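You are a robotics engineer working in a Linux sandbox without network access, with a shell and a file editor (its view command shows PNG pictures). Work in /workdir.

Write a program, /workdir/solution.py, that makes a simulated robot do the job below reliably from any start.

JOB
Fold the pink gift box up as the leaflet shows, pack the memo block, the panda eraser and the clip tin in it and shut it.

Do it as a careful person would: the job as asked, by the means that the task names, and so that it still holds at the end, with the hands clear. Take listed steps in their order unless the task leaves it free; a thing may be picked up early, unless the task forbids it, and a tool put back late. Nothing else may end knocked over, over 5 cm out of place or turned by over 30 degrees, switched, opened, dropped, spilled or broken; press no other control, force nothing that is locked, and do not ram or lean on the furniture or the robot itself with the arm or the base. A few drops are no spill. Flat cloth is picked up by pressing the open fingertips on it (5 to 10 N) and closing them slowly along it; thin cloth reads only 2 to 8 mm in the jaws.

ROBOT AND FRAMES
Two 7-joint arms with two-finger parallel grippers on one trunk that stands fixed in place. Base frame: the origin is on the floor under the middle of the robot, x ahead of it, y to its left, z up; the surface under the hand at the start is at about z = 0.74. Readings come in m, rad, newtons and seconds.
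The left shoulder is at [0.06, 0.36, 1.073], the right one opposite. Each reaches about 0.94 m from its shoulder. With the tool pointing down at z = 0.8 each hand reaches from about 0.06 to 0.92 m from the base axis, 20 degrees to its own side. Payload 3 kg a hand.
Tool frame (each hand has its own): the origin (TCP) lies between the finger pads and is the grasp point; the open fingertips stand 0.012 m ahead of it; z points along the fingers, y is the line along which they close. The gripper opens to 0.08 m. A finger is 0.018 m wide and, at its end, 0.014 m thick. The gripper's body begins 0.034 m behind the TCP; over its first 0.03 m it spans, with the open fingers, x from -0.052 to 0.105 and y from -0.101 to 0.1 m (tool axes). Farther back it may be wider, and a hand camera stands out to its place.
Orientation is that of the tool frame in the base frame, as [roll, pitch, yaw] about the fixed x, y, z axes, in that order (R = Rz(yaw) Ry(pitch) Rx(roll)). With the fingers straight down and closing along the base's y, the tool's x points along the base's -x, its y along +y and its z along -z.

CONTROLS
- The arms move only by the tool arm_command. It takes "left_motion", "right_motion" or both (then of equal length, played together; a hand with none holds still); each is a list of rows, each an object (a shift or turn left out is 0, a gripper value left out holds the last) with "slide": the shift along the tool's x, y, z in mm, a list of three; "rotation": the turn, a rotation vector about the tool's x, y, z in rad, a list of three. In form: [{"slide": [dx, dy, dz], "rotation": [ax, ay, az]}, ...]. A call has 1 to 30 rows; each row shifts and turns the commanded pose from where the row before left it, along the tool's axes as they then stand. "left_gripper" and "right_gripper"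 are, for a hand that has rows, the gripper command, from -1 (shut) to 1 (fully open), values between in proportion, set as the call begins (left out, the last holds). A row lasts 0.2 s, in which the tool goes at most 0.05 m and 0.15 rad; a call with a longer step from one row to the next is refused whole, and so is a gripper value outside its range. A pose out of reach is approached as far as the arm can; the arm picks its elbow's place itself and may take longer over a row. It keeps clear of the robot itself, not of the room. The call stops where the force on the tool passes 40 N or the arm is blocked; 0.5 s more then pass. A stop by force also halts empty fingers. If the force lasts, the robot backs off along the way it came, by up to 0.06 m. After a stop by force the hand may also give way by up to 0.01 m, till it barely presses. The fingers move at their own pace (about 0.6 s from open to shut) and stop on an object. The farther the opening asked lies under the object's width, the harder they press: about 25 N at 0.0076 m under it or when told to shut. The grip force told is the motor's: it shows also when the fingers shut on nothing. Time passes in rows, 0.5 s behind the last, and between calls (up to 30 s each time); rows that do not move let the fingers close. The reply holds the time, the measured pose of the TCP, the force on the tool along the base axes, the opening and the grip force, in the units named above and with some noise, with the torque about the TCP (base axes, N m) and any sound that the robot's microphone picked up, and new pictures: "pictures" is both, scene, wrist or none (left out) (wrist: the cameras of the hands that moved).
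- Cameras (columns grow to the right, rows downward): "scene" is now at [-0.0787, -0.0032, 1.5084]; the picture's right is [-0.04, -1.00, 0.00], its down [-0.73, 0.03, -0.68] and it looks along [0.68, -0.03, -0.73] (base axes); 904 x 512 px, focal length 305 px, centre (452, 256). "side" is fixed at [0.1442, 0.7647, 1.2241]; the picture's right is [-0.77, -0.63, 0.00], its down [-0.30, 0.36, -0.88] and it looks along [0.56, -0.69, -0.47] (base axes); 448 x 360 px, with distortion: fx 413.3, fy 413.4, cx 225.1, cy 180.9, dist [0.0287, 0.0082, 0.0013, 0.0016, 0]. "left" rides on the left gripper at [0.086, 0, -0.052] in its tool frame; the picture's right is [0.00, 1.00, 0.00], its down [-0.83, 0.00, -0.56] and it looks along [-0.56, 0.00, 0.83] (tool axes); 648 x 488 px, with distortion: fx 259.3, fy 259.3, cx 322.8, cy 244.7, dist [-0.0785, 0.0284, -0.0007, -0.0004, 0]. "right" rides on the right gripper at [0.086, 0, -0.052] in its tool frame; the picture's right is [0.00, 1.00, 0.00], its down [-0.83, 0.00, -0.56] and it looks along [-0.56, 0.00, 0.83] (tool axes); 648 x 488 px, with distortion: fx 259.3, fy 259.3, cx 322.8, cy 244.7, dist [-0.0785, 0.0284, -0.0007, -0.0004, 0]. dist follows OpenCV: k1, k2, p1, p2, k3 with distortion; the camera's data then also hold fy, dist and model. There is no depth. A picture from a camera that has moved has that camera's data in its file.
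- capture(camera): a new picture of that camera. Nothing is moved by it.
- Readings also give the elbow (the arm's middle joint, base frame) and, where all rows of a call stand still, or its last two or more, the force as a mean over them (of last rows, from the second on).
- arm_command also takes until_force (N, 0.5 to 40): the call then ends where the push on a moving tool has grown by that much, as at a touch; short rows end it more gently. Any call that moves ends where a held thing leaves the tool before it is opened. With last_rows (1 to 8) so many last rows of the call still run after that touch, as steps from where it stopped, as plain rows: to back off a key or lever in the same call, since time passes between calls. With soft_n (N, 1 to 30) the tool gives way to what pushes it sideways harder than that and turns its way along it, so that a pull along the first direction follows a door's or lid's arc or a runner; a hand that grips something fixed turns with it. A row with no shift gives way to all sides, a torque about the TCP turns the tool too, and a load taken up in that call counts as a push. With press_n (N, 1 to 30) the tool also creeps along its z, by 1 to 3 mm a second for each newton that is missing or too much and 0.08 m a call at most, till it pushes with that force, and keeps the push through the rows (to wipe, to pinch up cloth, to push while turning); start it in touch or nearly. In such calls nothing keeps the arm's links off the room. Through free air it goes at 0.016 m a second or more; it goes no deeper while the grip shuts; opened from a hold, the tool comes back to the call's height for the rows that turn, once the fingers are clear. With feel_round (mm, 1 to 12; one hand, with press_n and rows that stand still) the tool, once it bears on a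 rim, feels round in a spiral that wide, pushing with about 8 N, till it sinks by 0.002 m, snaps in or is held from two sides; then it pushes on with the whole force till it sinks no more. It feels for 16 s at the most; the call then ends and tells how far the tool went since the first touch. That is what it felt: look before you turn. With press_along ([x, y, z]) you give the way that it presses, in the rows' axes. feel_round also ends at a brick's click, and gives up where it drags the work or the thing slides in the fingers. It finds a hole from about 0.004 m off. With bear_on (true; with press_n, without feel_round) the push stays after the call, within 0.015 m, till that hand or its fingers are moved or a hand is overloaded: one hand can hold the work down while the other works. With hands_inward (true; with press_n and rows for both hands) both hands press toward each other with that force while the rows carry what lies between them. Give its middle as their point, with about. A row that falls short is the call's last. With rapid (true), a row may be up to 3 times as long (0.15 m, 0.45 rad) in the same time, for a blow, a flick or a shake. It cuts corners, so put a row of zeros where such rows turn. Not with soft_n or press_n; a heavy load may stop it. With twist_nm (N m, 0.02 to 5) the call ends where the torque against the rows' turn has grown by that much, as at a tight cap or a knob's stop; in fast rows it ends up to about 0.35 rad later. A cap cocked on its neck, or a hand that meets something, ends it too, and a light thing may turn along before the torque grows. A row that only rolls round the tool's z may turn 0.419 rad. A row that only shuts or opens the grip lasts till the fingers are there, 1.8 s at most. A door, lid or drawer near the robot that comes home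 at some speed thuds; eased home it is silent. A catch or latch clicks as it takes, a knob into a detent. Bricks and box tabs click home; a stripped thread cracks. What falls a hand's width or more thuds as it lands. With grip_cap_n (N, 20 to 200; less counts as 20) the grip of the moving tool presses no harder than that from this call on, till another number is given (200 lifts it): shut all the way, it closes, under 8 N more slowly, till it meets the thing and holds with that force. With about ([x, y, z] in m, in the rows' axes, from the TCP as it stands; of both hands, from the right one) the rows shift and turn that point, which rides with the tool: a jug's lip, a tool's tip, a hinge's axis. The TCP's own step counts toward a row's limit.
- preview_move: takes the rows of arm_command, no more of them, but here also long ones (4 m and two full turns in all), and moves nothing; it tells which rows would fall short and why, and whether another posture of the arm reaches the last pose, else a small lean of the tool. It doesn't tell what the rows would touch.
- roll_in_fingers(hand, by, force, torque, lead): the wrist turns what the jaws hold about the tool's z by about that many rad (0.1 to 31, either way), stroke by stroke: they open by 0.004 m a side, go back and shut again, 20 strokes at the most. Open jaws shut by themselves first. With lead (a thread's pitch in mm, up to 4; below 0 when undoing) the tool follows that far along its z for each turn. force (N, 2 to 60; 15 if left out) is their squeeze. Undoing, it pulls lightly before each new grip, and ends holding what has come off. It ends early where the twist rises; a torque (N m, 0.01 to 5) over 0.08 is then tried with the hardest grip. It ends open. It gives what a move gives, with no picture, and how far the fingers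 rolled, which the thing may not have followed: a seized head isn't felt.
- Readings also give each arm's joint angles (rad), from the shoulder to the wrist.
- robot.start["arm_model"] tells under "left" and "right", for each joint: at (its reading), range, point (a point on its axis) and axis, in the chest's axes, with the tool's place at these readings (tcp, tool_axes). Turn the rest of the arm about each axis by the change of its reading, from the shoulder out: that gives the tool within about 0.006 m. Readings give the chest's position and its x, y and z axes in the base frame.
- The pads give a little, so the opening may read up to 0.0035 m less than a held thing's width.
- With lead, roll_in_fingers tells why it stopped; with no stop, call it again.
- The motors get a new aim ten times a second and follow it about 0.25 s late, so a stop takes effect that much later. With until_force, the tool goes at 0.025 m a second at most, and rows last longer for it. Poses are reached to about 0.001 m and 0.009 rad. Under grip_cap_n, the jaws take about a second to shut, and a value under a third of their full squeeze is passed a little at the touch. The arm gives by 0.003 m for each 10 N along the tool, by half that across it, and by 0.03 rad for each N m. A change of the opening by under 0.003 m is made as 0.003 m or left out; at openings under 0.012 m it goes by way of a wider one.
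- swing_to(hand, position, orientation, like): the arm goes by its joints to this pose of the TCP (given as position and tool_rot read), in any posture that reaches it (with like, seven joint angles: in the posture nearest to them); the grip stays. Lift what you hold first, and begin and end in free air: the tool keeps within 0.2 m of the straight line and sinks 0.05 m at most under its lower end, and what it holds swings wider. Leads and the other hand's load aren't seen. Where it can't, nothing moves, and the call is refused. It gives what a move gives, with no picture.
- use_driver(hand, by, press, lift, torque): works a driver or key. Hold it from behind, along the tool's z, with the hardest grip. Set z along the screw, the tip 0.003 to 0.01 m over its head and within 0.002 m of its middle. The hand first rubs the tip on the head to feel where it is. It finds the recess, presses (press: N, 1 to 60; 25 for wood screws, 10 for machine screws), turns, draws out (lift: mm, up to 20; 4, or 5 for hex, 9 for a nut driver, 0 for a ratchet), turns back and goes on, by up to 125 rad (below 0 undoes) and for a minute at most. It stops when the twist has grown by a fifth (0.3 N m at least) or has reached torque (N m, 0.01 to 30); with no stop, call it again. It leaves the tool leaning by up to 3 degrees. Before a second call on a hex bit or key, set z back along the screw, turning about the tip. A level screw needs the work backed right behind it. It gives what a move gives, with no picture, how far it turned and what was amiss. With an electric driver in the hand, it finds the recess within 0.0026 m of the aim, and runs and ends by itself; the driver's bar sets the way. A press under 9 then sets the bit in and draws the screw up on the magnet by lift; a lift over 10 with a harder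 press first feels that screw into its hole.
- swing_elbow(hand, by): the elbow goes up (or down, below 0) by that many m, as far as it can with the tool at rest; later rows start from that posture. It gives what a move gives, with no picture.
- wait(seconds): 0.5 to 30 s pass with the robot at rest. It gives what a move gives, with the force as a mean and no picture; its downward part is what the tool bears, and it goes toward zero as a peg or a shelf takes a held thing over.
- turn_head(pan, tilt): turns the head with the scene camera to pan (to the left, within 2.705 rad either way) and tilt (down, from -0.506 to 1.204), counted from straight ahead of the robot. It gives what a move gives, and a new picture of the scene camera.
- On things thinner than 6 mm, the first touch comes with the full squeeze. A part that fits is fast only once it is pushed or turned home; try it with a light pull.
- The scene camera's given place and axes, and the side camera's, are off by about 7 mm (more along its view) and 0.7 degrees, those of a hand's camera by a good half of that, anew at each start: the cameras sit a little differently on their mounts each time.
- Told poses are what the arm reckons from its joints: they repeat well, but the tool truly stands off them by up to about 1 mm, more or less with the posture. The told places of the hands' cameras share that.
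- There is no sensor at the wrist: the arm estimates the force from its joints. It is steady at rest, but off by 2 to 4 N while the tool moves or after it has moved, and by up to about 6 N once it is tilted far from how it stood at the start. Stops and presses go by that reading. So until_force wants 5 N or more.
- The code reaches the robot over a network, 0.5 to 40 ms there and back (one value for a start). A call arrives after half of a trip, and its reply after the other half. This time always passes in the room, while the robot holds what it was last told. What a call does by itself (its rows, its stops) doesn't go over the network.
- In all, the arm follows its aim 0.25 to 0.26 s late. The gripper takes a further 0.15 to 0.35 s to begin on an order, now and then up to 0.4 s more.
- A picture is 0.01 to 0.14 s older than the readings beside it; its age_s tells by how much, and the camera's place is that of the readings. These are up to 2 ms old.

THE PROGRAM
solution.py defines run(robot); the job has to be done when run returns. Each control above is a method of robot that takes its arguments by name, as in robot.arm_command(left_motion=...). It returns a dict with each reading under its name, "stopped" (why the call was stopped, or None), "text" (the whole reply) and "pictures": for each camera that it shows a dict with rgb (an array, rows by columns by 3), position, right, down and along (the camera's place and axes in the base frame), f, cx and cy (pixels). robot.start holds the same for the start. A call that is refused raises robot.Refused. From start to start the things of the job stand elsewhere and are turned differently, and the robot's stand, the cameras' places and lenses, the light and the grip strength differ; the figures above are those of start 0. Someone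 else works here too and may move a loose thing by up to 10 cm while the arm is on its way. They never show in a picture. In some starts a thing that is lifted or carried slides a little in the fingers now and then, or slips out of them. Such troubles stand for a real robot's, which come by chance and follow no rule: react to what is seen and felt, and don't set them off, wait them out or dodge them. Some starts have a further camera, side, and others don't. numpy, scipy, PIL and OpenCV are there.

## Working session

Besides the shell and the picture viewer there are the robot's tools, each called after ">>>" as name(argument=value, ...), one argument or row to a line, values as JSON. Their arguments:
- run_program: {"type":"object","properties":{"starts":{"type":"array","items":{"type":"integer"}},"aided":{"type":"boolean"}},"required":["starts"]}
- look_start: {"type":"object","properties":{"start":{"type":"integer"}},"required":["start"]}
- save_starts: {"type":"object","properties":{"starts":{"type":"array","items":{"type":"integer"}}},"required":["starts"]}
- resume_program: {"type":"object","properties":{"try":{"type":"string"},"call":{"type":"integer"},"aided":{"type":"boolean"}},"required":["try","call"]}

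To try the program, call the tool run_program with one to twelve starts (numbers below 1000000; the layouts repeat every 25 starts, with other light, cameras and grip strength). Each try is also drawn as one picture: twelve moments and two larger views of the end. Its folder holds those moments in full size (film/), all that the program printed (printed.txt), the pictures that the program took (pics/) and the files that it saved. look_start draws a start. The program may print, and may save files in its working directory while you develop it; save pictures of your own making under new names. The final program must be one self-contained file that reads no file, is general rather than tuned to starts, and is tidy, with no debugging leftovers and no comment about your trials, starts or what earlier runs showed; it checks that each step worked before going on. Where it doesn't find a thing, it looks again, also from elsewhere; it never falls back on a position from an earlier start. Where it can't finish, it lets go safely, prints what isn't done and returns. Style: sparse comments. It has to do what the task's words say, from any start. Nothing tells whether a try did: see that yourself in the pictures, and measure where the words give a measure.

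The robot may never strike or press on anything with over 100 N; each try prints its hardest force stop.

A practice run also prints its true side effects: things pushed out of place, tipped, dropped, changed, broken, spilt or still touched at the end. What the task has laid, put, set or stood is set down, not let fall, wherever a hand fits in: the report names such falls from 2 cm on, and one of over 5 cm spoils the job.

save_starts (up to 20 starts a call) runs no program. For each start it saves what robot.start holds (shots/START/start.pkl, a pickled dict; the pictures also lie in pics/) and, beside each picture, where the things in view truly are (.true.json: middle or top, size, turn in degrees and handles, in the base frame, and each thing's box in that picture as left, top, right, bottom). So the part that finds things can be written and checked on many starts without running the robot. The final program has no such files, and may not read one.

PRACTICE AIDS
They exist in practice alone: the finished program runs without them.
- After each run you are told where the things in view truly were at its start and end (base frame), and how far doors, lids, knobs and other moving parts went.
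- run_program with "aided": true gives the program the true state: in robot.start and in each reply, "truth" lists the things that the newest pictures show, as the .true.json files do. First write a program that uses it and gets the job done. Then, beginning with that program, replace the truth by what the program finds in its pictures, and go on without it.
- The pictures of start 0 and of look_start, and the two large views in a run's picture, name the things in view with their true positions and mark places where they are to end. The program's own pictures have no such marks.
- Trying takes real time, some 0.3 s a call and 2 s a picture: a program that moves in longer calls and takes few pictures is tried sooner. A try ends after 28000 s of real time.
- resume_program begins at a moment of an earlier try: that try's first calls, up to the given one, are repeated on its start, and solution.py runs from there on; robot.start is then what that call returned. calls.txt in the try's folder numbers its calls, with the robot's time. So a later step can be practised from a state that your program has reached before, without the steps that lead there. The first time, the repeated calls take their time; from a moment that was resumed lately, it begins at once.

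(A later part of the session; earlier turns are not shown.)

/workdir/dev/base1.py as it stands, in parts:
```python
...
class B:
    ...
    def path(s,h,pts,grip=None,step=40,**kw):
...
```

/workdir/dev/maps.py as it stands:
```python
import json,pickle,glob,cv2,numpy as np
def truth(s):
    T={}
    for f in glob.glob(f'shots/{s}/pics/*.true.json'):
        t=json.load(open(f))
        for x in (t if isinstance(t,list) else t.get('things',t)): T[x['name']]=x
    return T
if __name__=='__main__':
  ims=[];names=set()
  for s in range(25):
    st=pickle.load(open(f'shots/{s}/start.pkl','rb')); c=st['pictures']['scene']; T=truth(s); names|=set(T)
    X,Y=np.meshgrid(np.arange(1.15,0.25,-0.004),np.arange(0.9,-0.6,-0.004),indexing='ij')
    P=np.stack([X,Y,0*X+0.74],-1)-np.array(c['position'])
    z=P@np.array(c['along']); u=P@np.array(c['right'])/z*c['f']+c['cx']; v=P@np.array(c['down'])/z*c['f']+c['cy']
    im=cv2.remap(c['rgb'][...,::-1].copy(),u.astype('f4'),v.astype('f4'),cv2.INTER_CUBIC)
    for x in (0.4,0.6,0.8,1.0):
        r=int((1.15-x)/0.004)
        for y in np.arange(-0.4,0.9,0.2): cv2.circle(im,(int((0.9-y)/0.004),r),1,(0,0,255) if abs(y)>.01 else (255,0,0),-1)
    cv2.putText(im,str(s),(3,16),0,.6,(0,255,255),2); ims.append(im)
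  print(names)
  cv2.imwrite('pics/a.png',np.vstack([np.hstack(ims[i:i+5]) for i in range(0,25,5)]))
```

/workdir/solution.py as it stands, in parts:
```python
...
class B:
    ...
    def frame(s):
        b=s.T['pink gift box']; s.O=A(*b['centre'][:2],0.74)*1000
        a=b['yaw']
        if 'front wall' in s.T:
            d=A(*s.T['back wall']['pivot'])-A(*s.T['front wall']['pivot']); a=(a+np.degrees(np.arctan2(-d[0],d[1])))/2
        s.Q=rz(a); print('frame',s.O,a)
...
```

View /workdir/pics/a.png

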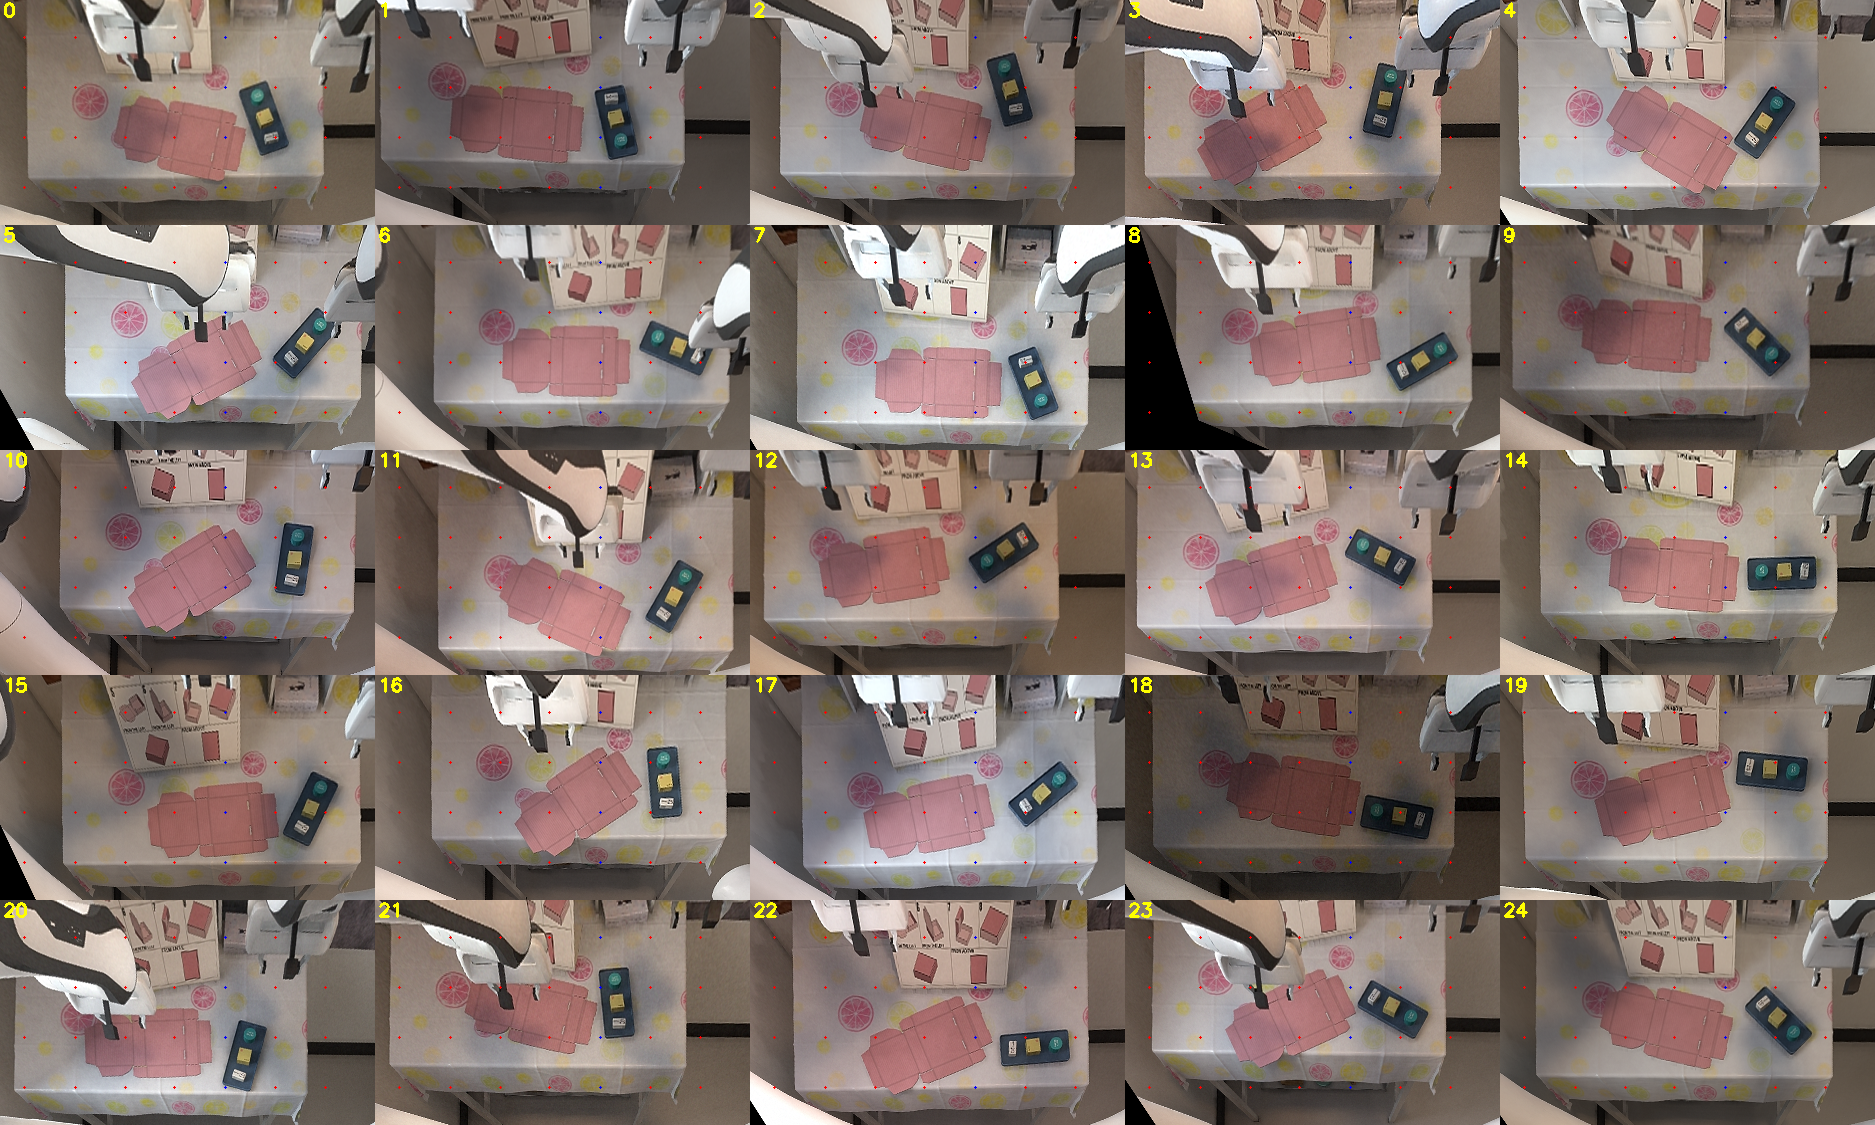

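```bash
cd /workdir && cat > /tmp/a.py <<'E'
import sys; sys.path.insert(0,'dev')
from maps import *
for s in range(25):
    T=truth(s); st=pickle.load(open(f'shots/{s}/start.pkl','rb'))
    g=lambda n:(T[n]['centre'][:2],T[n]['yaw']) if n in T else None
    print(s,g('pink gift box'),g('blue present tray'),g('gift box leaflet'),'side' in st['pictures'])
E
python3 /tmp/a.py
```

```text
0 ([0.591, 0.111], -13.0) ([0.67, -0.157], 19.0) None True
1 ([0.642, 0.247], -5.0) ([0.65, -0.072], -168.0) None True
2 ([0.626, 0.138], -12.0) None None True
3 ([0.645, 0.308], 28.0) ([0.735, -0.124], -14.0) None True
4 ([0.549, 0.138], -31.0) ([0.643, -0.173], -36.0) None True
5 ([0.594, 0.06], 28.0) ([0.66, -0.315], -41.0) None True
6 ([0.614, 0.086], -1.0) None None True
7 ([0.514, 0.095], -2.0) ([0.508, -0.218], -158.0) None True
8 ([0.676, 0.068], 8.0) ([0.603, -0.291], -61.0) None True
9 ([0.707, 0.237], -5.0) ([0.676, -0.134], -136.0) None True
10 ([0.653, 0.103], 32.0) ([0.699, -0.248], -7.0) None True
11 ([0.497, 0.073], -23.0) ([0.56, -0.301], -30.0) None True
12 ([0.719, 0.289], 9.0) ([0.762, -0.124], 123.0) None True
13 ([0.655, 0.239], 17.0) ([0.728, -0.134], 62.0) None True
14 ([0.647, 0.138], -6.0) ([0.646, -0.221], 91.0) None True
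15 ([0.573, -0.025], 5.0) ([0.608, -0.341], -26.0) None True
16 ([0.675, 0.045], 33.0) None None True
17 ([0.603, 0.114], 11.0) ([0.669, -0.276], -52.0) None True
18 ([0.647, 0.168], -10.0) ([0.56, -0.169], 79.0) None True
19 ([0.635, 0.186], 14.0) ([0.73, -0.172], -96.0) None True
20 ([0.603, 0.234], 3.0) ([0.55, -0.086], -15.0) None True
21 ([0.71, 0.21], -13.0) ([0.749, -0.065], 6.0) None True
22 ([0.589, 0.139], 22.0) ([0.544, -0.228], -87.0) None True
23 ([0.714, 0.175], 25.0) ([0.726, -0.177], -119.0) None True
24 ([0.642, 0.156], -13.0) ([0.67, -0.224], -135.0) ([0.94, 0.162], -90.0) True
```

```bash
cd /workdir && cat > /tmp/a.py <<'E'
import sys; sys.path.insert(0,'dev')
from maps import *
out={}
for s in range(25):
    st=pickle.load(open(f'shots/{s}/start.pkl','rb')); c=st['pictures']['scene']; T=truth(s)
    xs=np.arange(0.3,0.62,0.002)
    X,Y=np.meshgrid(xs,np.arange(-0.2,0.6,0.004),indexing='ij')
    P=np.stack([X,Y,0*X+0.74],-1)-np.array(c['position'])
    z=P@np.array(c['along']); u=P@np.array(c['right'])/z*c['f']+c['cx']; v=P@np.array(c['down'])/z*c['f']+c['cy']
    im=cv2.remap(c['rgb'].astype('f4').mean(2),u.astype('f4'),v.astype('f4'),cv2.INTER_CUBIC)
    g=np.median(np.log(im[4:]+5)-np.log(im[:-4]+5),1)
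    pk=[(round(xs[i+2],3),round(float(g[i]),2)) for i in range(3,len(g)-3) if g[i]==g[i-3:i+4].max() and g[i]>0.06]
    print(s,T['pink gift box']['centre'][0],[(float(a),b) for a,b in pk]); out[s]=float(pk[-1][0])
print(out)
E
python3 /tmp/a.py
```

```text
0 0.591 [(0.348, 0.4), (0.438, 0.21)]
1 0.642 [(0.382, 0.13), (0.4, 0.42), (0.502, 0.18)]
2 0.626 [(0.356, 0.71), (0.448, 0.23)]
3 0.645 [(0.352, 0.6), (0.446, 0.21)]
4 0.549 [(0.316, 0.58), (0.404, 0.24)]
5 0.594 [(0.46, 0.14)]
6 0.614 [(0.346, 0.67), (0.436, 0.24)]
7 0.514 [(0.354, 0.24)]
8 0.676 [(0.44, 0.24)]
9 0.707 [(0.376, 0.11), (0.394, 0.57), (0.494, 0.21)]
10 0.653 [(0.512, 0.15)]
11 0.497 [(0.35, 0.25)]
12 0.719 [(0.372, 0.49), (0.468, 0.23)]
13 0.655 [(0.344, 0.8), (0.438, 0.23)]
14 0.647 [(0.382, 0.13), (0.496, 0.23)]
15 0.573 [(0.31, 0.4), (0.394, 0.28)]
16 0.675 [(0.378, 0.07), (0.396, 0.55), (0.494, 0.19)]
17 0.603 [(0.386, 0.21)]
18 0.647 [(0.362, 0.68), (0.458, 0.23)]
19 0.635 [(0.324, 0.6), (0.412, 0.24)]
20 0.603 [(0.374, 0.21)]
21 0.71 [(0.368, 0.2), (0.48, 0.21)]
22 0.589 [(0.314, 0.4), (0.392, 0.15), (0.4, 0.15)]
23 0.714 [(0.396, 0.2), (0.428, 0.6), (0.534, 0.16)]
24 0.642 [(0.348, 0.69), (0.44, 0.24)]
{0: 0.438, 1: 0.502, 2: 0.448, 3: 0.446, 4: 0.404, 5: 0.46, 6: 0.436, 7: 0.354, 8: 0.44, 9: 0.494, 10: 0.512, 11: 0.35, 12: 0.468, 13: 0.438, 14: 0.496, 15: 0.394, 16: 0.494, 17: 0.386, 18: 0.458, 19: 0.412, 20: 0.374, 21: 0.48, 22: 0.4, 23: 0.534, 24: 0.44}/tmp/a.py:11: RuntimeWarning: invalid value encountered in log
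  g=np.median(np.log(im[4:]+5)-np.log(im[:-4]+5),1)
```

```bash
cd /workdir && cat > dev/kin.py <<'E'
import numpy as np,pickle
from scipy.spatial.transform import Rotation as Rot
from scipy.optimize import least_squares
st=pickle.load(open('/workdir/shots/0/start.pkl','rb')); M=st['arm_model']; CH=np.array(st['chest position'])
DOWN=np.array([[-1.,0,0],[0,1,0],[0,0,-1]])
def rz(a): return Rot.from_rotvec([0,0,np.radians(a)]).as_matrix()
def ry(a): return Rot.from_rotvec([0,np.radians(a),0]).as_matrix()
def rx(a): return Rot.from_rotvec([np.radians(a),0,0]).as_matrix()
def fk(h,q):
    m=M[h]; R=np.eye(3); t=np.zeros(3); pts=[]; ax=[]
    for i in range(7):
        p=np.array(m['point'][i]); a=np.array(m['axis'][i]); a=a/np.linalg.norm(a)
        pts.append(R@p+t+CH); ax.append(R@a)
        Ri=Rot.from_rotvec(a*(q[i]-m['at'][i])).as_matrix()
        t=t+R@(p-Ri@p); R=R@Ri
    return R@np.array(m['tcp'])+t+CH, R@np.array(m['tool_axes']).T, np.array(pts), np.array(ax)
def ik(h,p,R,q0=None,w=0.02):
    m=M[h]; q=np.array(m['at'] if q0 is None else q0); lo,hi=np.array(m['range']).T; lo=lo.copy(); lo[3]=0.47
    ref=np.array([0,0,0,2,0,1,-0.8]); W=np.array([.3,.3,1,.1,.5,.1,.1])
    p0,R0,_,_=fk(h,q); rv=Rot.from_matrix(R@R0.T).as_rotvec()
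    for s in list(np.linspace(0.1,1,10))+[1]*25:
        pt=p0+(p-p0)*s; Rt=Rot.from_rotvec(rv*s).as_matrix()@R0
        for k in range(2):
            x,Q,P,A=fk(h,q); J=np.vstack([np.cross(A,x-P).T,A.T*.3]); e=np.r_[pt-x,Rot.from_matrix(Rt@Q.T).as_rotvec()*.3]
            free=np.ones(7)
            for it in range(2):
                Jf=J*free; Ji=Jf.T@np.linalg.inv(Jf@Jf.T+1e-4*np.eye(6))
                dq=Ji@e+(np.diag(free)-Ji@Jf)@(W*(ref-q))*.3
                free=free*((q+dq>lo)&(q+dq<hi))
            q=np.clip(q+np.clip(dq,-.3,.3),lo,hi)
    x,Q,P,A=fk(h,q)
    return q,np.linalg.norm(x-p)*1000,np.degrees(Rot.from_matrix(R@Q.T).magnitude()),P
if __name__=='__main__':
  np.set_printoptions(precision=2,suppress=True,linewidth=150)
  def t(name,h,p,R):
    for c in ((585,200),(555,240),(500,180)):
        q,e,a,P=ik(h,np.array([c[0]+p[0],c[1]+p[1],740+p[2]])/1000,R); print(name,c,q,'err %.0f %.1f'%(e,a),'slack %.0f'%(719-np.linalg.norm(P[4]-P[0])*1000))
  t('hold38','right',(20,-160,17),rx(38)@rz(-90)@DOWN)
  t('hold20','right',(20,-160,17),rx(20)@rz(-90)@DOWN)
  t('hold0','right',(20,-160,17),rz(90)@DOWN)
  t('ear25','right',(140,-120,40),rx(25)@rz(-90)@DOWN)
  t('ear15o','right',(140,-120,40),rx(15)@rz(90)@DOWN)
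  t('ear15o','right',(100,-120,40),rx(15)@rz(90)@DOWN)
  t('ear15o','right',(82,-40,40),rx(15)@rz(90)@DOWN)
  t('roll','right',(0,-70,30),DOWN)
  t('far','left',(158,0,12),ry(15)@rz(-90)@DOWN)
  t('near','left',(-158,0,12),ry(-15)@rz(-90)@DOWN)
  t('lhold','left',(20,200,15),rz(-90)@DOWN)
E
python3 dev/kin.py
```

```text
hold38 (585, 200) [0.22 0.87 0.42 1.79 0.92 0.34 1.17] err 0 0.0 slack 151
hold38 (555, 240) [0.26 0.88 0.47 1.81 0.93 0.26 1.2 ] err 0 0.0 slack 154
hold38 (500, 180) [0.27 0.72 0.4  2.04 1.36 0.3  0.81] err 0 0.0 slack 208
hold20 (585, 200) [0.45 0.82 0.18 1.78 0.44 0.39 1.74] err 0 0.0 slack 148
hold20 (555, 240) [0.52 0.82 0.19 1.79 0.42 0.36 1.82] err 0 0.0 slack 151
hold20 (500, 180) [0.41 0.68 0.28 2.1  0.55 0.21 1.66] err 0 0.0 slack 224
hold0 (585, 200) [ 0.56  0.85  0.08  1.65 -0.1   0.65 -0.88] err 0 0.0 slack 121
hold0 (555, 240) [ 0.63  0.85  0.09  1.64 -0.11  0.65 -0.8 ] err 0 0.0 slack 119
hold0 (500, 180) [ 0.59  0.67  0.09  2.   -0.13  0.47 -0.79] err 0 0.0 slack 198
ear25 (585, 200) [0.43 1.12 0.16 1.15 0.38 0.71 1.79] err 0 0.0 slack 40
ear25 (555, 240) [0.49 1.1  0.16 1.19 0.37 0.66 1.85] err 0 0.0 slack 45
ear25 (500, 180) [0.41 0.86 0.21 1.64 0.49 0.47 1.68] err 0 0.0 slack 119
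ear15o (585, 200) [ 0.46  1.15  0.15  1.04  0.12  0.82 -1.14] err 0 0.0 slack 29
ear15o (555, 240) [ 0.52  1.14  0.15  1.08  0.11  0.79 -1.07] err 0 0.0 slack 33
ear15o (500, 180) [ 0.43  0.87  0.2   1.6   0.13  0.55 -1.13] err 0 0.0 slack 111
ear15o (585, 200) [ 0.46  1.02  0.17  1.31  0.12  0.69 -1.12] err 0 0.0 slack 63
ear15o (555, 240) [ 0.52  1.01  0.17  1.33  0.11  0.66 -1.05] err 0 0.0 slack 65
ear15o (500, 180) [ 0.43  0.79  0.22  1.76  0.14  0.46 -1.11] err 0 0.0 slack 143
ear15o (585, 200) [ 0.58  1.14  0.15  1.07  0.1   0.78 -1.  ] err 0 0.0 slack 32
ear15o (555, 240) [ 0.65  1.16  0.15  1.05  0.09  0.77 -0.93] err 0 0.0 slack 29
ear15o (500, 180) [ 0.57  0.88  0.2   1.59  0.1   0.51 -0.97] err 0 0.0 slack 109
roll (585, 200) [ 0.72  0.93  0.04  1.43 -0.05  0.77  0.78] err 0 0.0 slack 81
roll (555, 240) [ 0.78  0.96  0.05  1.39 -0.05  0.79  0.85] err 0 0.0 slack 74
roll (500, 180) [ 0.77  0.74  0.05  1.81 -0.06  0.59  0.86] err 0 0.0 slack 155
far (585, 200) [ 0.18  1.08  0.05  1.17  0.01  1.15 -1.36] err 0 0.0 slack 43
far (555, 240) [ 0.13  0.94  0.05  1.42  0.    1.03 -1.4 ] err 0 0.0 slack 80
far (500, 180) [ 0.21  0.83  0.08  1.65  0.01  0.92 -1.31] err 0 0.0 slack 120
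near (585, 200) [-0.01  0.45  0.24  2.5  -1.93  0.16  0.54] err 0 0.1 slack 336
near (555, 240) [-0.24  0.43  0.37  2.59 -2.15  0.21  0.64] err 0 0.1 slack 364
near (500, 180) [ 0.04  0.38  0.34  2.66 -2.1   0.25  0.86] err 0 0.1 slack 385
lhold (585, 200) [-0.1   0.59  0.02  2.19 -0.04  0.37 -1.62] err 0 0.0 slack 247
lhold (555, 240) [-0.18  0.54  0.02  2.28 -0.03  0.32 -1.7 ] err 0 0.0 slack 272
lhold (500, 180) [-0.08  0.45  0.03  2.48 -0.06  0.21 -1.57] err 0 0.0 slack 330
```

```bash
cd /workdir && cat > dev/core.py <<'E'
import numpy as np
import cv2
from scipy.spatial.transform import Rotation

HANDS = ("left", "right")
UP = np.array([0.0, 0.0, 1.0])
TIP = 11.7                      # fingertips ahead of the TCP; all lengths are in mm
FINGER = (8.7, 13.5)            # a fingertip's half width and its thickness
CARD = 3.0


def vec(*parts):
    return np.array(parts, float)


def turn(axis, degrees):
    return Rotation.from_rotvec(np.radians(degrees) * np.asarray(axis, float)).as_matrix()


def rx(degrees):
    return turn((1, 0, 0), degrees)


def ry(degrees):
    return turn((0, 1, 0), degrees)


def rz(degrees):
    return turn((0, 0, 1), degrees)


def sind(degrees):
    return np.sin(np.radians(degrees))


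def cosd(degrees):
    return np.cos(np.radians(degrees))


ALONG = np.diag([-1.0, 1.0, -1.0])      # fingers down, closing along y
ACROSS = {"left": rz(-90) @ ALONG, "right": rz(90) @ ALONG}     # closing along x, camera outward


def jaws(opening):
    return float(np.clip(opening / 40 - 1, -1, 1))


class Failed(Exception):
    pass


class Frame:
    """A place on the table and a heading."""

    def __init__(self, x, y, z, yaw):
        self.origin, self.yaw, self.axes = vec(x, y, z), yaw, rz(yaw)

    def out(self, point):
        return self.origin + self.axes @ np.asarray(point, float)

    def into(self, point):
        return self.axes.T @ (np.asarray(point, float) - self.origin)


class Arms:
    """Moves the hands through poses given in a frame."""

    def __init__(self, robot):
        self.robot = robot
        self.reply = robot.start
        self.aim = {hand: self.pose(hand) for hand in HANDS}

    def pose(self, hand):
        rot = Rotation.from_euler("xyz", self.reply[hand + "_tool_rot"]).as_matrix()
        return 1000 * vec(*self.reply[hand + "_position"]), rot

    def force(self, hand):
        return vec(*self.reply[hand + "_force"])

    def opening(self, hand):
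        return 1000 * self.reply[hand + "_gripper_width"]

    def call(self, **arguments):
        self.reply = self.robot.arm_command(**arguments)
        return self.reply

    def wait(self, seconds):
        self.reply = self.robot.wait(seconds=seconds)

    def rows(self, hand, frame, poses, step):
        start, rot = self.aim[hand]
        rows = []
        for point, axes in poses:
            end, goal = frame.out(point), frame.axes @ axes
            twist = Rotation.from_matrix(rot.T @ goal).as_rotvec()
            count = int(np.ceil(max(1, np.linalg.norm(end - start) / step, np.linalg.norm(twist) / 0.12)))
            for i in range(count):
                now = rot @ Rotation.from_rotvec(twist * i / count).as_matrix()
                rows.append({"slide": (now.T @ (end - start) / count).tolist(),
                             "rotation": (twist / count).tolist()})
            start, rot = end, goal
        self.aim[hand] = start, rot
        return rows

    def move(self, hand, frame, poses, step=35, opening=None, **options):
        """Returns whether the hand ran through all poses without a stop."""
        rows = self.rows(hand, frame, poses, step)
        if opening is not None:
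            options[hand + "_gripper"] = jaws(opening)
        for first in range(0, len(rows), 30):
            reply = self.call(**{hand + "_motion": rows[first:first + 30]}, **options)
            if reply["stopped"] or any(word in reply["text"] for word in SHORT):
                self.aim[hand] = self.pose(hand)
                return False
        return True

    def settle(self, hand):
        self.aim[hand] = self.pose(hand)

    def grip(self, hand, opening, **options):
        self.call(**{hand + "_motion": [{}] * 4, hand + "_gripper": jaws(opening)}, **options)

    def bear_on(self, hand, newtons):
        down = self.aim[hand][1].T @ -UP
        self.call(**{hand + "_motion": [{}] * 8}, press_n=newtons, bear_on=True, press_along=down.tolist())
        self.settle(hand)


SHORT = ("out of reach", "leant on", "as much as was asked")
E
cat > dev/dbg.py <<'E'

np.set_printoptions(precision=1,suppress=True,linewidth=200)
import time as _t
class Dbg(Arms):
    T={}; frame=Frame(0,0,740,0); quiet=False; seen=set(); n=0
    def upd(s,r):
        s.now={t['name'].replace('pink gift box ',''):t for t in r.get('truth') or []}
        s.T.update(s.now)
    def angles(s):
        return ' '.join(''.join(w[0] for w in n.split())+'=%.0f'%t['now'] for n,t in s.now.items() if 'now' in t and abs(t['now'])>0.5)
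    def call(s,**a):
        r=super().call(**a); s.upd(r); s.n+=1
        extra=[l for l in r['text'].split('\n') if not l.startswith(('time','chest','head pan','stops so')) and 'still pressing' not in l and 'mean force' not in l and l.split(':')[0] not in s.robot.start]
        extra=' '.join(extra)
        if 'as much as was asked' in extra: extra='TOUCH'
        elif extra in s.seen: extra=extra[:25]
        s.seen.add(extra)
        F=s.frame; b=s.now.get('pink gift box')
        for h in HANDS:
            if h+'_motion' in a:
                q,Q=s.pose(h); p,R=s.aim[h]; e=F.axes.T@(q-p); ea=np.degrees(Rotation.from_matrix(R.T@Q).magnitude())
                print(s.n,h[0],F.into(q).round(1),'e%s'%e if abs(e).max()>1.5 else '','ea%.0f'%ea if ea>1.5 else '','F',(F.axes.T@s.force(h)).round().astype(int),'w%.0f'%s.opening(h),'|',b and F.into(vec(*b['centre'])*1000).round().astype(int),b and '%.0f'%(b['yaw']-F.yaw),b and b['tilt'] or '',s.angles(),extra[:260])
        return r
    def wait(s,seconds):
        super().wait(seconds); s.upd(s.reply); print('  wait',s.angles())
    def snap(s,*cams):
        for c in cams: s.upd(s.robot.capture(camera=c))
        print('  snap',s.angles())
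    def true_frame(s):
        K={'pink gift box':(0,0),'right side':(91.5,0),'left side':(-91.5,0),'front wall':(0,-81.6),'back wall':(0,81.6)}
        g=lambda n:abs(s.now[n]['now'])<1 if n in s.now else False
        if g('back wall'): K['lid']=(0,130.6)
        if g('back wall') and g('lid'): K['lid flap']=(0,283.6)
        if g('front wall'): K['wall top']=(0,-130.5)
        P=[(K[n],(t.get('pivot') or t['centre'])[:2]) for n,t in s.now.items() if n in K]
        a=np.array([p[0] for p in P],float); b=1000*np.array([p[1] for p in P])
        a0,b0=a.mean(0),b.mean(0); za=(a-a0)@[1,1j]; zb=(b-b0)@[1,1j]; yaw=np.degrees(np.angle((zb*za.conj()).sum()))
        o=b0-rz(yaw)[:2,:2]@a0; s.frame=Frame(*o,740,yaw); print('frame',o,'%.1f'%yaw,len(P),'t=%.0f'%s.reply['time'])
        return s.frame
E
cat > dev/fold.py <<'E'


class Folder:
    def __init__(self, arms):
        self.arms = arms
        self.box = None

    def go(self, hand, *poses, **options):
        return self.arms.move(hand, self.box, poses, **options)

    def where(self, hand):
        return self.box.into(self.arms.pose(hand)[0])

    def rise(self, hand, height):
        point, rot = self.arms.aim[hand]
        point = self.box.into(point)
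        self.go(hand, (vec(point[0], point[1], max(height, point[2])), self.box.axes.T @ rot), step=20)

    def hold(self, hand, u, v, axes, newtons=28, height=100):
        self.go(hand, (vec(u, v, height), axes), (vec(u, v, TIP + CARD + 8), axes), opening=80)
        self.go(hand, (vec(u, v, TIP - 5), axes), step=3, until_force=6)
        self.arms.bear_on(hand, newtons)

    def pusher(self, hinge, out, axes):
        """The TCP for a fingertip whose inner lower edge is at a distance out from a hinge and a height."""
        half = abs(axes[:, 0] @ out) * FINGER[0] + abs(axes[:, 1] @ out) * FINGER[1]
        return lambda reach, height: (hinge + out * (reach + half) + UP * (height + TIP), axes)

    def pry(self, hand, hinge, out, length, axes, preload=6):
        """Lifts a flat panel by its edge, far enough that it stays off the table."""
        tip = self.pusher(hinge, out, axes)
        self.go(hand, tip(length + 7, 70), tip(length + 7, 8), opening=0)
        self.go(hand, tip(length + 7, -3), step=2, until_force=6)
        low = self.where(hand)[2] - TIP + 0.7
        self.go(hand, tip(length + 7, low))
        self.go(hand, tip(length - 14, low), step=1.5, until_force=6)
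        reach = (self.where(hand) - tip(0, 0)[0]) @ out
        print('edge at', reach, 'low', low)
        self.go(hand, tip(length - preload, low), step=2)
        for part in ((3, 6, 10, 15), (20, 25, 30), (35, 40, 45, 50)):
            self.go(hand, *[tip(length * cosd(a) - preload, low + length * sind(a)) for a in part], step=2.5)
        self.arms.wait(2)
        self.go(hand, tip(length + 8, 24), step=4)

    def bend(self, hand, hinge, out, length, axes, angle, dwell):
        tip = self.pusher(hinge, out, axes)
        below = 9

        def on(a):
            if a <= 90:
                return tip(length * cosd(a) + 1.5 * sind(a) - 3, 1.5 - 1.5 * cosd(a) + length * sind(a) - below)
            radius = length - below
            return tip(radius * cosd(a) + 1.5 * sind(a) - 3, 1.5 - 1.5 * cosd(a) + radius * sind(a))

        self.go(hand, tip(length + 6, on(18)[0][2] - TIP), step=8)
        for part in np.array_split(np.linspace(18, angle, 21), 3):
            self.go(hand, *[on(a) for a in part], step=4)
        self.arms.wait(dwell)
        self.go(hand, *[on(a) for a in np.linspace(angle, 95, 4)], tip(22, length - below), tip(22, 70), step=10)
E
cat > dev/p.py <<'E'

EDGE={0: 438, 1: 502, 2: 448, 3: 446, 4: 404, 5: 460, 6: 436, 7: 354, 8: 440, 9: 494, 10: 512, 11: 350, 12: 468, 13: 438, 14: 496, 15: 394, 16: 494, 17: 386, 18: 458, 19: 412, 20: 374, 21: 480, 22: 400, 23: 534, 24: 440}
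def run(robot):
    a=Dbg(robot); a.upd(robot.start); f=Folder(a)
    f.box=a.true_frame()
    L=ACROSS['left']; R=ACROSS['right']
    goal=Frame(585,215,740,0)
    f.go('left',(vec(0,50,120),L),(vec(0,50,22),L),opening=80)
    f.go('left',(vec(0,50,5),L),step=3,until_force=6)
    z=f.where('left')[2]-4
    f.go('left',(vec(0,50,z),L))
    f.box=goal; a.frame=goal
    f.go('left',(vec(0,50,z),L),step=8)
    f.go('left',(vec(0,50,150),L),(vec(0,120,250),L))
    a.snap('left','scene')
    f.box=a.true_frame()
    f.hold('right',20,-160,R)
    for s in (1,-1):
        f.go('left',(vec(s*160,0,120),L))
        f.pry('left',vec(s*91.5,0,0),vec(s,0,0),49,L)
        f.bend('left',vec(s*91.5,0,0),vec(s,0,0),49,L,136,8)
        f.rise('left',120)
    a.snap('left','side')
E
cat dev/core.py dev/dbg.py dev/fold.py dev/p.py > solution.py
```

```text
(no output)
```

>>> run_program(
  starts=[23],
  aided=true,
)

```text
start 23: the program ran to its end; ended at 108 s after 48 calls; force stops 0; side effects: gift inner is still touched; picture: runs/020_start23/film.png
truly, at the start (base frame, m): pink gift box middle [0.714, 0.175, 0.741], turned 25.0 degrees; memo block middle [0.73, -0.17, 0.753], turned -26.0 degrees; pink gift box inside top [0.713, 0.176, 0.743], turned 25.0 degrees; panda eraser middle [0.769, -0.1, 0.752], turned -35.0 degrees; clip tin middle [0.687, -0.246, 0.753], turned -29.0 degrees; pink gift box left back ear middle [0.564, 0.221, 0.741], turned to 0.0 degrees (shut 90.0, open 0.0); pink gift box left lid wing middle [0.528, 0.32, 0.741], turned to 0.0 degrees (shut 90.0, open 0.0); pink gift box left side middle [0.609, 0.125, 0.741], turned to 0.0 degrees (shut 90.0, open 0.0); pink gift box back wall middle [0.669, 0.271, 0.741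], turned to -0.0 degrees (shut 90.0, open 0.0); pink gift box lid middle [0.625, 0.362, 0.741], turned to -0.0 degrees (shut 90.0, open 0.0); pink gift box left front ear middle [0.655, 0.028, 0.741], turned to -0.0 degrees (shut 90.0, open 0.0); pink gift box lid flap middle [0.584, 0.45, 0.741], turned to 0.0 degrees (shut 90.0, open 0.0); blue present tray middle [0.726, -0.177, 0.746], turned -119.0 degrees; pink gift box front wall middle [0.759, 0.079, 0.741], turned to -0.0 degrees (shut 90.0, open 0.0); pink gift box right back ear middle [0.774, 0.32, 0.741], turned to 0.0 degrees (shut 90.0, open 0.0); pink gift box right lid wing middle [0.72, 0.41, 0.741], turned to 0.0 degrees (shut 90.0, open 0.0)
truly, at the end (base frame, m): pink gift box middle [0.654, 0.207, 0.742], turned 16.0 degrees; memo block middle [0.73, -0.17, 0.753], turned -26.0 degrees; pink gift box inside top [0.654, 0.208, 0.743], turned 16.0 degrees; panda eraser middle [0.769, -0.1, 0.752], turned -35.0 degrees; clip tin middle [0.687, -0.246, 0.753], turned -29.0 degrees; pink gift box inner wall middle [0.7, 0.052, 0.741], turned to 0.6 degrees (shut 90.0, open 0.0); pink gift box wall top middle [0.692, 0.078, 0.741], turned to -0.5 degrees (shut 90.0, open 0.0); pink gift box front wall middle [0.684, 0.105, 0.742], turned to 0.0 degrees (shut 90.0, open 0.0); pink gift box right front ear middle [0.777, 0.131, 0.766], turned to -0.0 degrees (shut 90.0, open 0.0); pink gift box left side middle [0.543, 0.174, 0.747], turned to 11.6 degrees (shut 90.0, open 0.0); pink gift box left front ear middle [0.574, 0.071, 0.747], turned to 1.0 degrees (shut 90.0, open 0.0); pink gift box left back ear middle [0.513, 0.275, 0.747], turned to 0.2 degrees (shut 90.0, open 0.0); pink gift box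 right side middle [0.746, 0.234, 0.766], turned to 79.1 degrees (shut 90.0, open 0.0); pink gift box back wall middle [0.624, 0.309, 0.742], turned to -0.2 degrees (shut 90.0, open 0.0); blue present tray middle [0.726, -0.177, 0.746], turned -119.0 degrees; pink gift box left lid wing middle [0.493, 0.378, 0.741], turned to -0.0 degrees (shut 90.0, open 0.0)
truly, parts that move: pink gift box left back ear turns from 90 (shut) to 0 (open) degrees: 0 at the start, 0 to 0.3 on the way, 0.2 at the end; pink gift box left lid wing turns from 90 (shut) to 0 (open) degrees: 0 at the start, 0 to 0 on the way, -0 at the end; pink gift box left side turns from 90 (shut) to 0 (open) degrees: 0 at the start, -2.3 to 11.6 on the way, 11.6 at the end; pink gift box back wall turns from 90 (shut) to 0 (open) degrees: -0 at the start, -1.5 to 0.5 on the way, -0.2 at the end; pink gift box lid turns from 90 (shut) to 0 (open) degrees: -0 at the start, -0 to -0 on the way, -0 at the end; pink gift box left front ear turns from 90 (shut) to 0 (open) degrees: -0 at the start, -0 to 1.1 on the way, 1 at the end; pink gift box lid flap turns from 90 (shut) to 0 (open) degrees: 0 at the start, 0 to 0 on the way, 0 at the end; pink gift box front wall turns from 90 (shut) to 0 (open) degrees: -0 at the start, -2.2 to 1 on the way, 0 at the end
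0 | [-2  1  2] 1  iw=1 rs=79 lfe=1 left joints allow a turn 
24 l [127.8  -0.  118.5]   F [ 1 -2  0] w0 | [-2  1  2] 1  iw=1 rs=79 lfe=1 left joints allow a turn 
25 l [-159.1    1.4  121.7] e[0.9 1.4 1.7]  F [1 0 0] w0 | [-2  1  2] 1  iw=1 lfe=1 rs=79 left joints allow a turn about the tool's z of: [0.349, -1.396]
26 l [-160.8    0.8   21.8] e[0.2 0.8 2.1]  F [0 1 0] w0 | [-2  1  2] 1  iw=1 lfe=1 rs=79 left joints allow a turn about the tool's z of: [3.665, -3.665]
27 l [-160.7    1.2   10.5] e[0.3 1.2 1.8]  F [ 1 -1  1] w0 | [-2  1  2] 1  iw=1 lfe=1 rs=79 left joints allow a turn 
28 l [-160.8    0.9   13.3] e[0.2 0.9 2.1]  F [ 1 -1  1] w0 | [-2  1  2] 1  iw=1 lfe=1 rs=79 left joints allow a turn 
29 l [-153.5    1.5   13.4] e[-13.5   1.5   2.2]  F [1 1 0] w0 | [1 1 2] 1  iw=1 lfe=1 rs=79 TOUCH
edge at 48.5426994382926 low -0.49999999999999933
30 l [-151.4    1.5   11.2] e[-3.4  1.5 -0. ]  F [-6  4  3] w0 | [2 1 2] 0 1 iw=1 ls=-2 fw=-2 lfe=1 rs=79 left joints allow a turn 
31 l [-149.6    1.6   21.3] e[-3.3  1.6 -2.6]  F [-6  7 -2] w0 | [3 0 6] 0 1 iw=2 wt=1 ls=5 fw=-2 lfe=1 rs=79 bw=-1 left joints allow a turn 
32 l [-146.4    1.6   33. ] e[-5.   1.6 -2.7]  F [-10   5  -1] w0 | [ 5  0 13] 0 4 iw=3 wt=2 ls=10 fw=-1 lfe=1 rs=79 bw=-2 left joints allow a turn about the tool's z of: [3.491, -3.665]
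33 l [-130.6   -0.8   48.8]   F [ 0  0 -2] w0 | [10  0  2] -2  iw=1 ls=12 lfe=1 rs=79 left joints allow a turn about the tool's z of: [0.524, -1.396]
  wait iw=1 ls=12 lfe=1 rs=79
34 l [-162.2   -0.1   36.3]   F [2 1 2] w0 | [10  0  2] -2  iw=1 ls=12 lfe=1 rs=79 left joints allow a turn 
35 l [-160.1   -0.6   19. ]   F [0 1 1] w0 | [10  0  2] -2  iw=1 ls=12 lfe=1 rs=79 left joints allow a turn 
36 l [-132.6   -0.2   43.1]   F [ 1  0 -2] w0 | [9 0 2] -2  iw=1 ls=12 lfe=1 rs=79 left joints allow a turn about the tool's z of: [0.524, -1.571]
37 l [-99.8  -0.1  53.6]   F [ 0 -1  0] w0 | [9 0 2] -2  iw=1 ls=12 lfe=1 rs=79 left joints allow a turn about the tool's z of: [0.698, -1.047]
38 l [-73.8  -0.3  42.7]   F [ 1 -1  0] w0 | [9 0 2] -2  iw=1 ls=12 lfe=1 rs=79 left joints allow a turn about the tool's z of: [0.873, -1.047]
  wait iw=1 ls=12 lfe=1 rs=79
39 l [-127.3    0.    82.4]   F [2 1 0] w0 | [9 0 2] -2  iw=1 ls=12 lfe=1 rs=79 left joints allow a turn about the tool's z of: [0.349, -1.222]
40 l [-127.1    0.2  120.5]   F [2 0 0] w0 | [9 0 2] -2  iw=1 ls=12 lfe=1 rs=79 left joints allow a turn about the tool's z of: [0.524, -1.047]
  snap iw=1 ls=12 lfe=1 rs=79
```

```bash
cd /workdir; ls runs | tail -1; cat runs/020_start23/printed.txt | cut -c1-330
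```

```text
020_start23
frame [713.9 174.9] 25.3 6 t=0
1 l [ 0.6 49.8 22.6]   F [3 0 1] w80 | [0 0 1] -0   left joints allow a turn about the tool's z of: [3.316, -3.491]
2 l [-0.1 50.  15.4] e[-0.1  0.  10.4]  F [2 0 1] w80 | [0 0 1] -0   TOUCH
3 l [ 0.1 49.9 15.3] e[ 0.1 -0.1  3.9]  F [0 2 8] w80 | [0 0 1] -0   left joints allow a turn 
4 l [ 1.8 48.8 15.5] e[ 1.8 -1.2  4.1]  F [ 5 -1  7] w79 | [ 61 -11   2] 18   left joints allow a turn about the tool's z of: [2.967, -4.189]
5 l [  0.7 120.2 249.7]   F [1 0 0] w80 | [ 61 -11   1] 18   left joints allow a turn about the tool's z of: [2.094, -3.491]
  snap 
frame [645.6 203.9] 17.6 7 t=11
6 r [  20.4 -160.2   22.8]   F [1 1 0] w80 | [0 0 1] 0   right joints allow a turn about the tool's z of: [3.491, -2.618]
7 r [  20.5 -159.9   15.4] e[0.5 0.1 8.7]  F [-1  0  1] w80 | [0 0 2] 0   TOUCH
8 r [  22.3 -159.4   15.2] e[ 1.8  0.5 -0.2]  F [-10  -3  28] w80 | [2 1 2] 0   right joints allow a turn
9 l [160.9   0.7 121.7] e[0.9 0.7 1.7]  F [ 0 -1  0] w80 | [2 1 2] 0   left joints allow a turn about the tool's z of: [2.793, -3.491]
10 l [161.4  -0.1  20.8]   F [ 3  1 -1] w0 | [2 1 2] 0   left joints allow a turn 
11 l [162.1  -0.6  12.5] e[ 1.1 -0.6  3.8]  F [ 1 -1  2] w0 | [2 1 2] 0   TOUCH
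12 l [160.4  -0.2  13.1]   F [ 1  1 -1] w0 | [2 1 2] 0   left joints allow a turn 
13 l [154.9   0.6  13.9] e[14.9  0.6  0.7]  F [ 1  0 -1] w0 | [1 1 2] 0  rs=1 TOUCH
edge at 49.92018190951393 low 1.5000000000000007
14 l [152.    1.9  14. ] e[4.  1.9 0.8]  F [12  1  0] w0 | [-2  1  2] 1  iw=1 rs=1 left joints allow a turn about the tool's z of: [2.967, -3.491]
15 l [150.5   2.2  25.4] e[ 4.2  2.2 -0.5]  F [12  2 -1] w0 | [-2  1  6] 1 1 iw=2 wt=1 rs=10 fw=-2 bw=-1 left joints allow a turn 
16 l [147.    2.4  38.1] e[5.6 2.4 0.4]  F [14  3 -1] w0 | [-4  0 11] 2 4 iw=3 wt=2 rs=18 fw=-2 bw=-1 left joints allow a turn 
17 l [134.2   1.9  51. ] e[3.8 1.9 0.3]  F [8 3 0] w0 | [-3  1  3] 2 1 iw=1 rs=47 fw=1 lfe=1 bw=-1 left joints allow a turn 
  wait iw=1 rs=47 fw=1 lfe=1 bw=-1
18 l [162.4  -0.5  34.5]   F [1 1 0] w0 | [-2  1  2] 1  iw=1 rs=22 lfe=1 left joints allow a turn 
19 l [160.6  -0.2  16.3] e[ 0.6 -0.2 -1.6]  F [1 1 1] w0 | [-2  1  2] 1  iw=1 rs=22 lfe=1 left joints allow a turn 
20 l [134.2  -0.7  42. ] e[ 1.7 -0.7 -0.6]  F [ 5 -2  0] w0 | [-2  1  3] 1  iw=1 rs=51 fw=-1 lfe=1 bw=-1 left joints allow a turn 
21 l [101.5  -0.8  53.2]   F [ 6 -2 -2] w0 | [-2  1  2] 1  iw=1 rs=93 wt=1 fw=-2 lfe=1 left joints allow a turn 
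22 l [76.1 -0.2 43.7] e[ 1.8 -0.2  1.6]  F [ 5 -1  1] w0 | [-2  1  2] 1  rs=134 iw=1 fw=-1 lfe=1 left joints allow a turn about the tool's z of: [3.142, -1.745]
  wait rs=134 iw=1 fw=-1 lfe=1
23 l [127.6   0.   80.7]   F [ 1  0 -1] w0 | [-2  1  2] 1  iw=1 rs=79 lfe=1 left joints allow a turn 
24 l [127.8  -0.  118.5]   F [ 1 -2  0] w0 | [-2  1  2] 1  iw=1 rs=79 lfe=1 left joints allow a turn 
25 l [-159.1    1.4  121.7] e[0.9 1.4 1.7]  F [1 0 0] w0 | [-2  1  2] 1  iw=1 lfe=1 rs=79 left joints allow a turn about the tool's z of: [0.349, -1.396]
26 l [-160.8    0.8   21.8] e[0.2 0.8 2.1]  F [0 1 0] w0 | [-2  1  2] 1  iw=1 lfe=1 rs=79 left joints allow a turn about the tool's z of: [3.665, -3.665]
27 l [-160.7    1.2   10.5] e[0.3 1.2 1.8]  F [ 1 -1  1] w0 | [-2  1  2] 1  iw=1 lfe=1 rs=79 left joints allow a turn 
28 l [-160.8    0.9   13.3] e[0.2 0.9 2.1]  F [ 1 -1  1] w0 | [-2  1  2] 1  iw=1 lfe=1 rs=79 left joints allow a turn 
29 l [-153.5    1.5   13.4] e[-13.5   1.5   2.2]  F [1 1 0] w0 | [1 1 2] 1  iw=1 lfe=1 rs=79 TOUCH
edge at 48.5426994382926 low -0.49999999999999933
30 l [-151.4    1.5   11.2] e[-3.4  1.5 -0. ]  F [-6  4  3] w0 | [2 1 2] 0 1 iw=1 ls=-2 fw=-2 lfe=1 rs=79 left joints allow a turn 
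31 l [-149.6    1.6   21.3] e[-3.3  1.6 -2.6]  F [-6  7 -2] w0 | [3 0 6] 0 1 iw=2 wt=1 ls=5 fw=-2 lfe=1 rs=79 bw=-1 left joints allow a turn 
32 l [-146.4    1.6   33. ] e[-5.   1.6 -2.7]  F [-10   5  -1] w0 | [ 5  0 13] 0 4 iw=3 wt=2 ls=10 fw=-1 lfe=1 rs=79 bw=-2 left joints allow a turn about the tool's z of: [3.491, -3.665]
33 l [-130.6   -0.8   48.8]   F [ 0  0 -2] w0 | [10  0  2] -2  iw=1 ls=12 lfe=1 rs=79 left joints allow a turn about the tool's z of: [0.524, -1.396]
  wait iw=1 ls=12 lfe=1 rs=79
34 l [-162.2   -0.1   36.3]   F [2 1 2] w0 | [10  0  2] -2  iw=1 ls=12 lfe=1 rs=79 left joints allow a turn 
35 l [-160.1   -0.6   19. ]   F [0 1 1] w0 | [10  0  2] -2  iw=1 ls=12 lfe=1 rs=79 left joints allow a turn 
36 l [-132.6   -0.2   43.1]   F [ 1  0 -2] w0 | [9 0 2] -2  iw=1 ls=12 lfe=1 rs=79 left joints allow a turn about the tool's z of: [0.524, -1.571]
37 l [-99.8  -0.1  53.6]   F [ 0 -1  0] w0 | [9 0 2] -2  iw=1 ls=12 lfe=1 rs=79 left joints allow a turn about the tool's z of: [0.698, -1.047]
38 l [-73.8  -0.3  42.7]   F [ 1 -1  0] w0 | [9 0 2] -2  iw=1 ls=12 lfe=1 rs=79 left joints allow a turn about the tool's z of: [0.873, -1.047]
  wait iw=1 ls=12 lfe=1 rs=79
39 l [-127.3    0.    82.4]   F [2 1 0] w0 | [9 0 2] -2  iw=1 ls=12 lfe=1 rs=79 left joints allow a turn about the tool's z of: [0.349, -1.222]
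40 l [-127.1    0.2  120.5]   F [2 0 0] w0 | [9 0 2] -2  iw=1 ls=12 lfe=1 rs=79 left joints allow a turn about the tool's z of: [0.524, -1.047]
  snap iw=1 ls=12 lfe=1 rs=79
```

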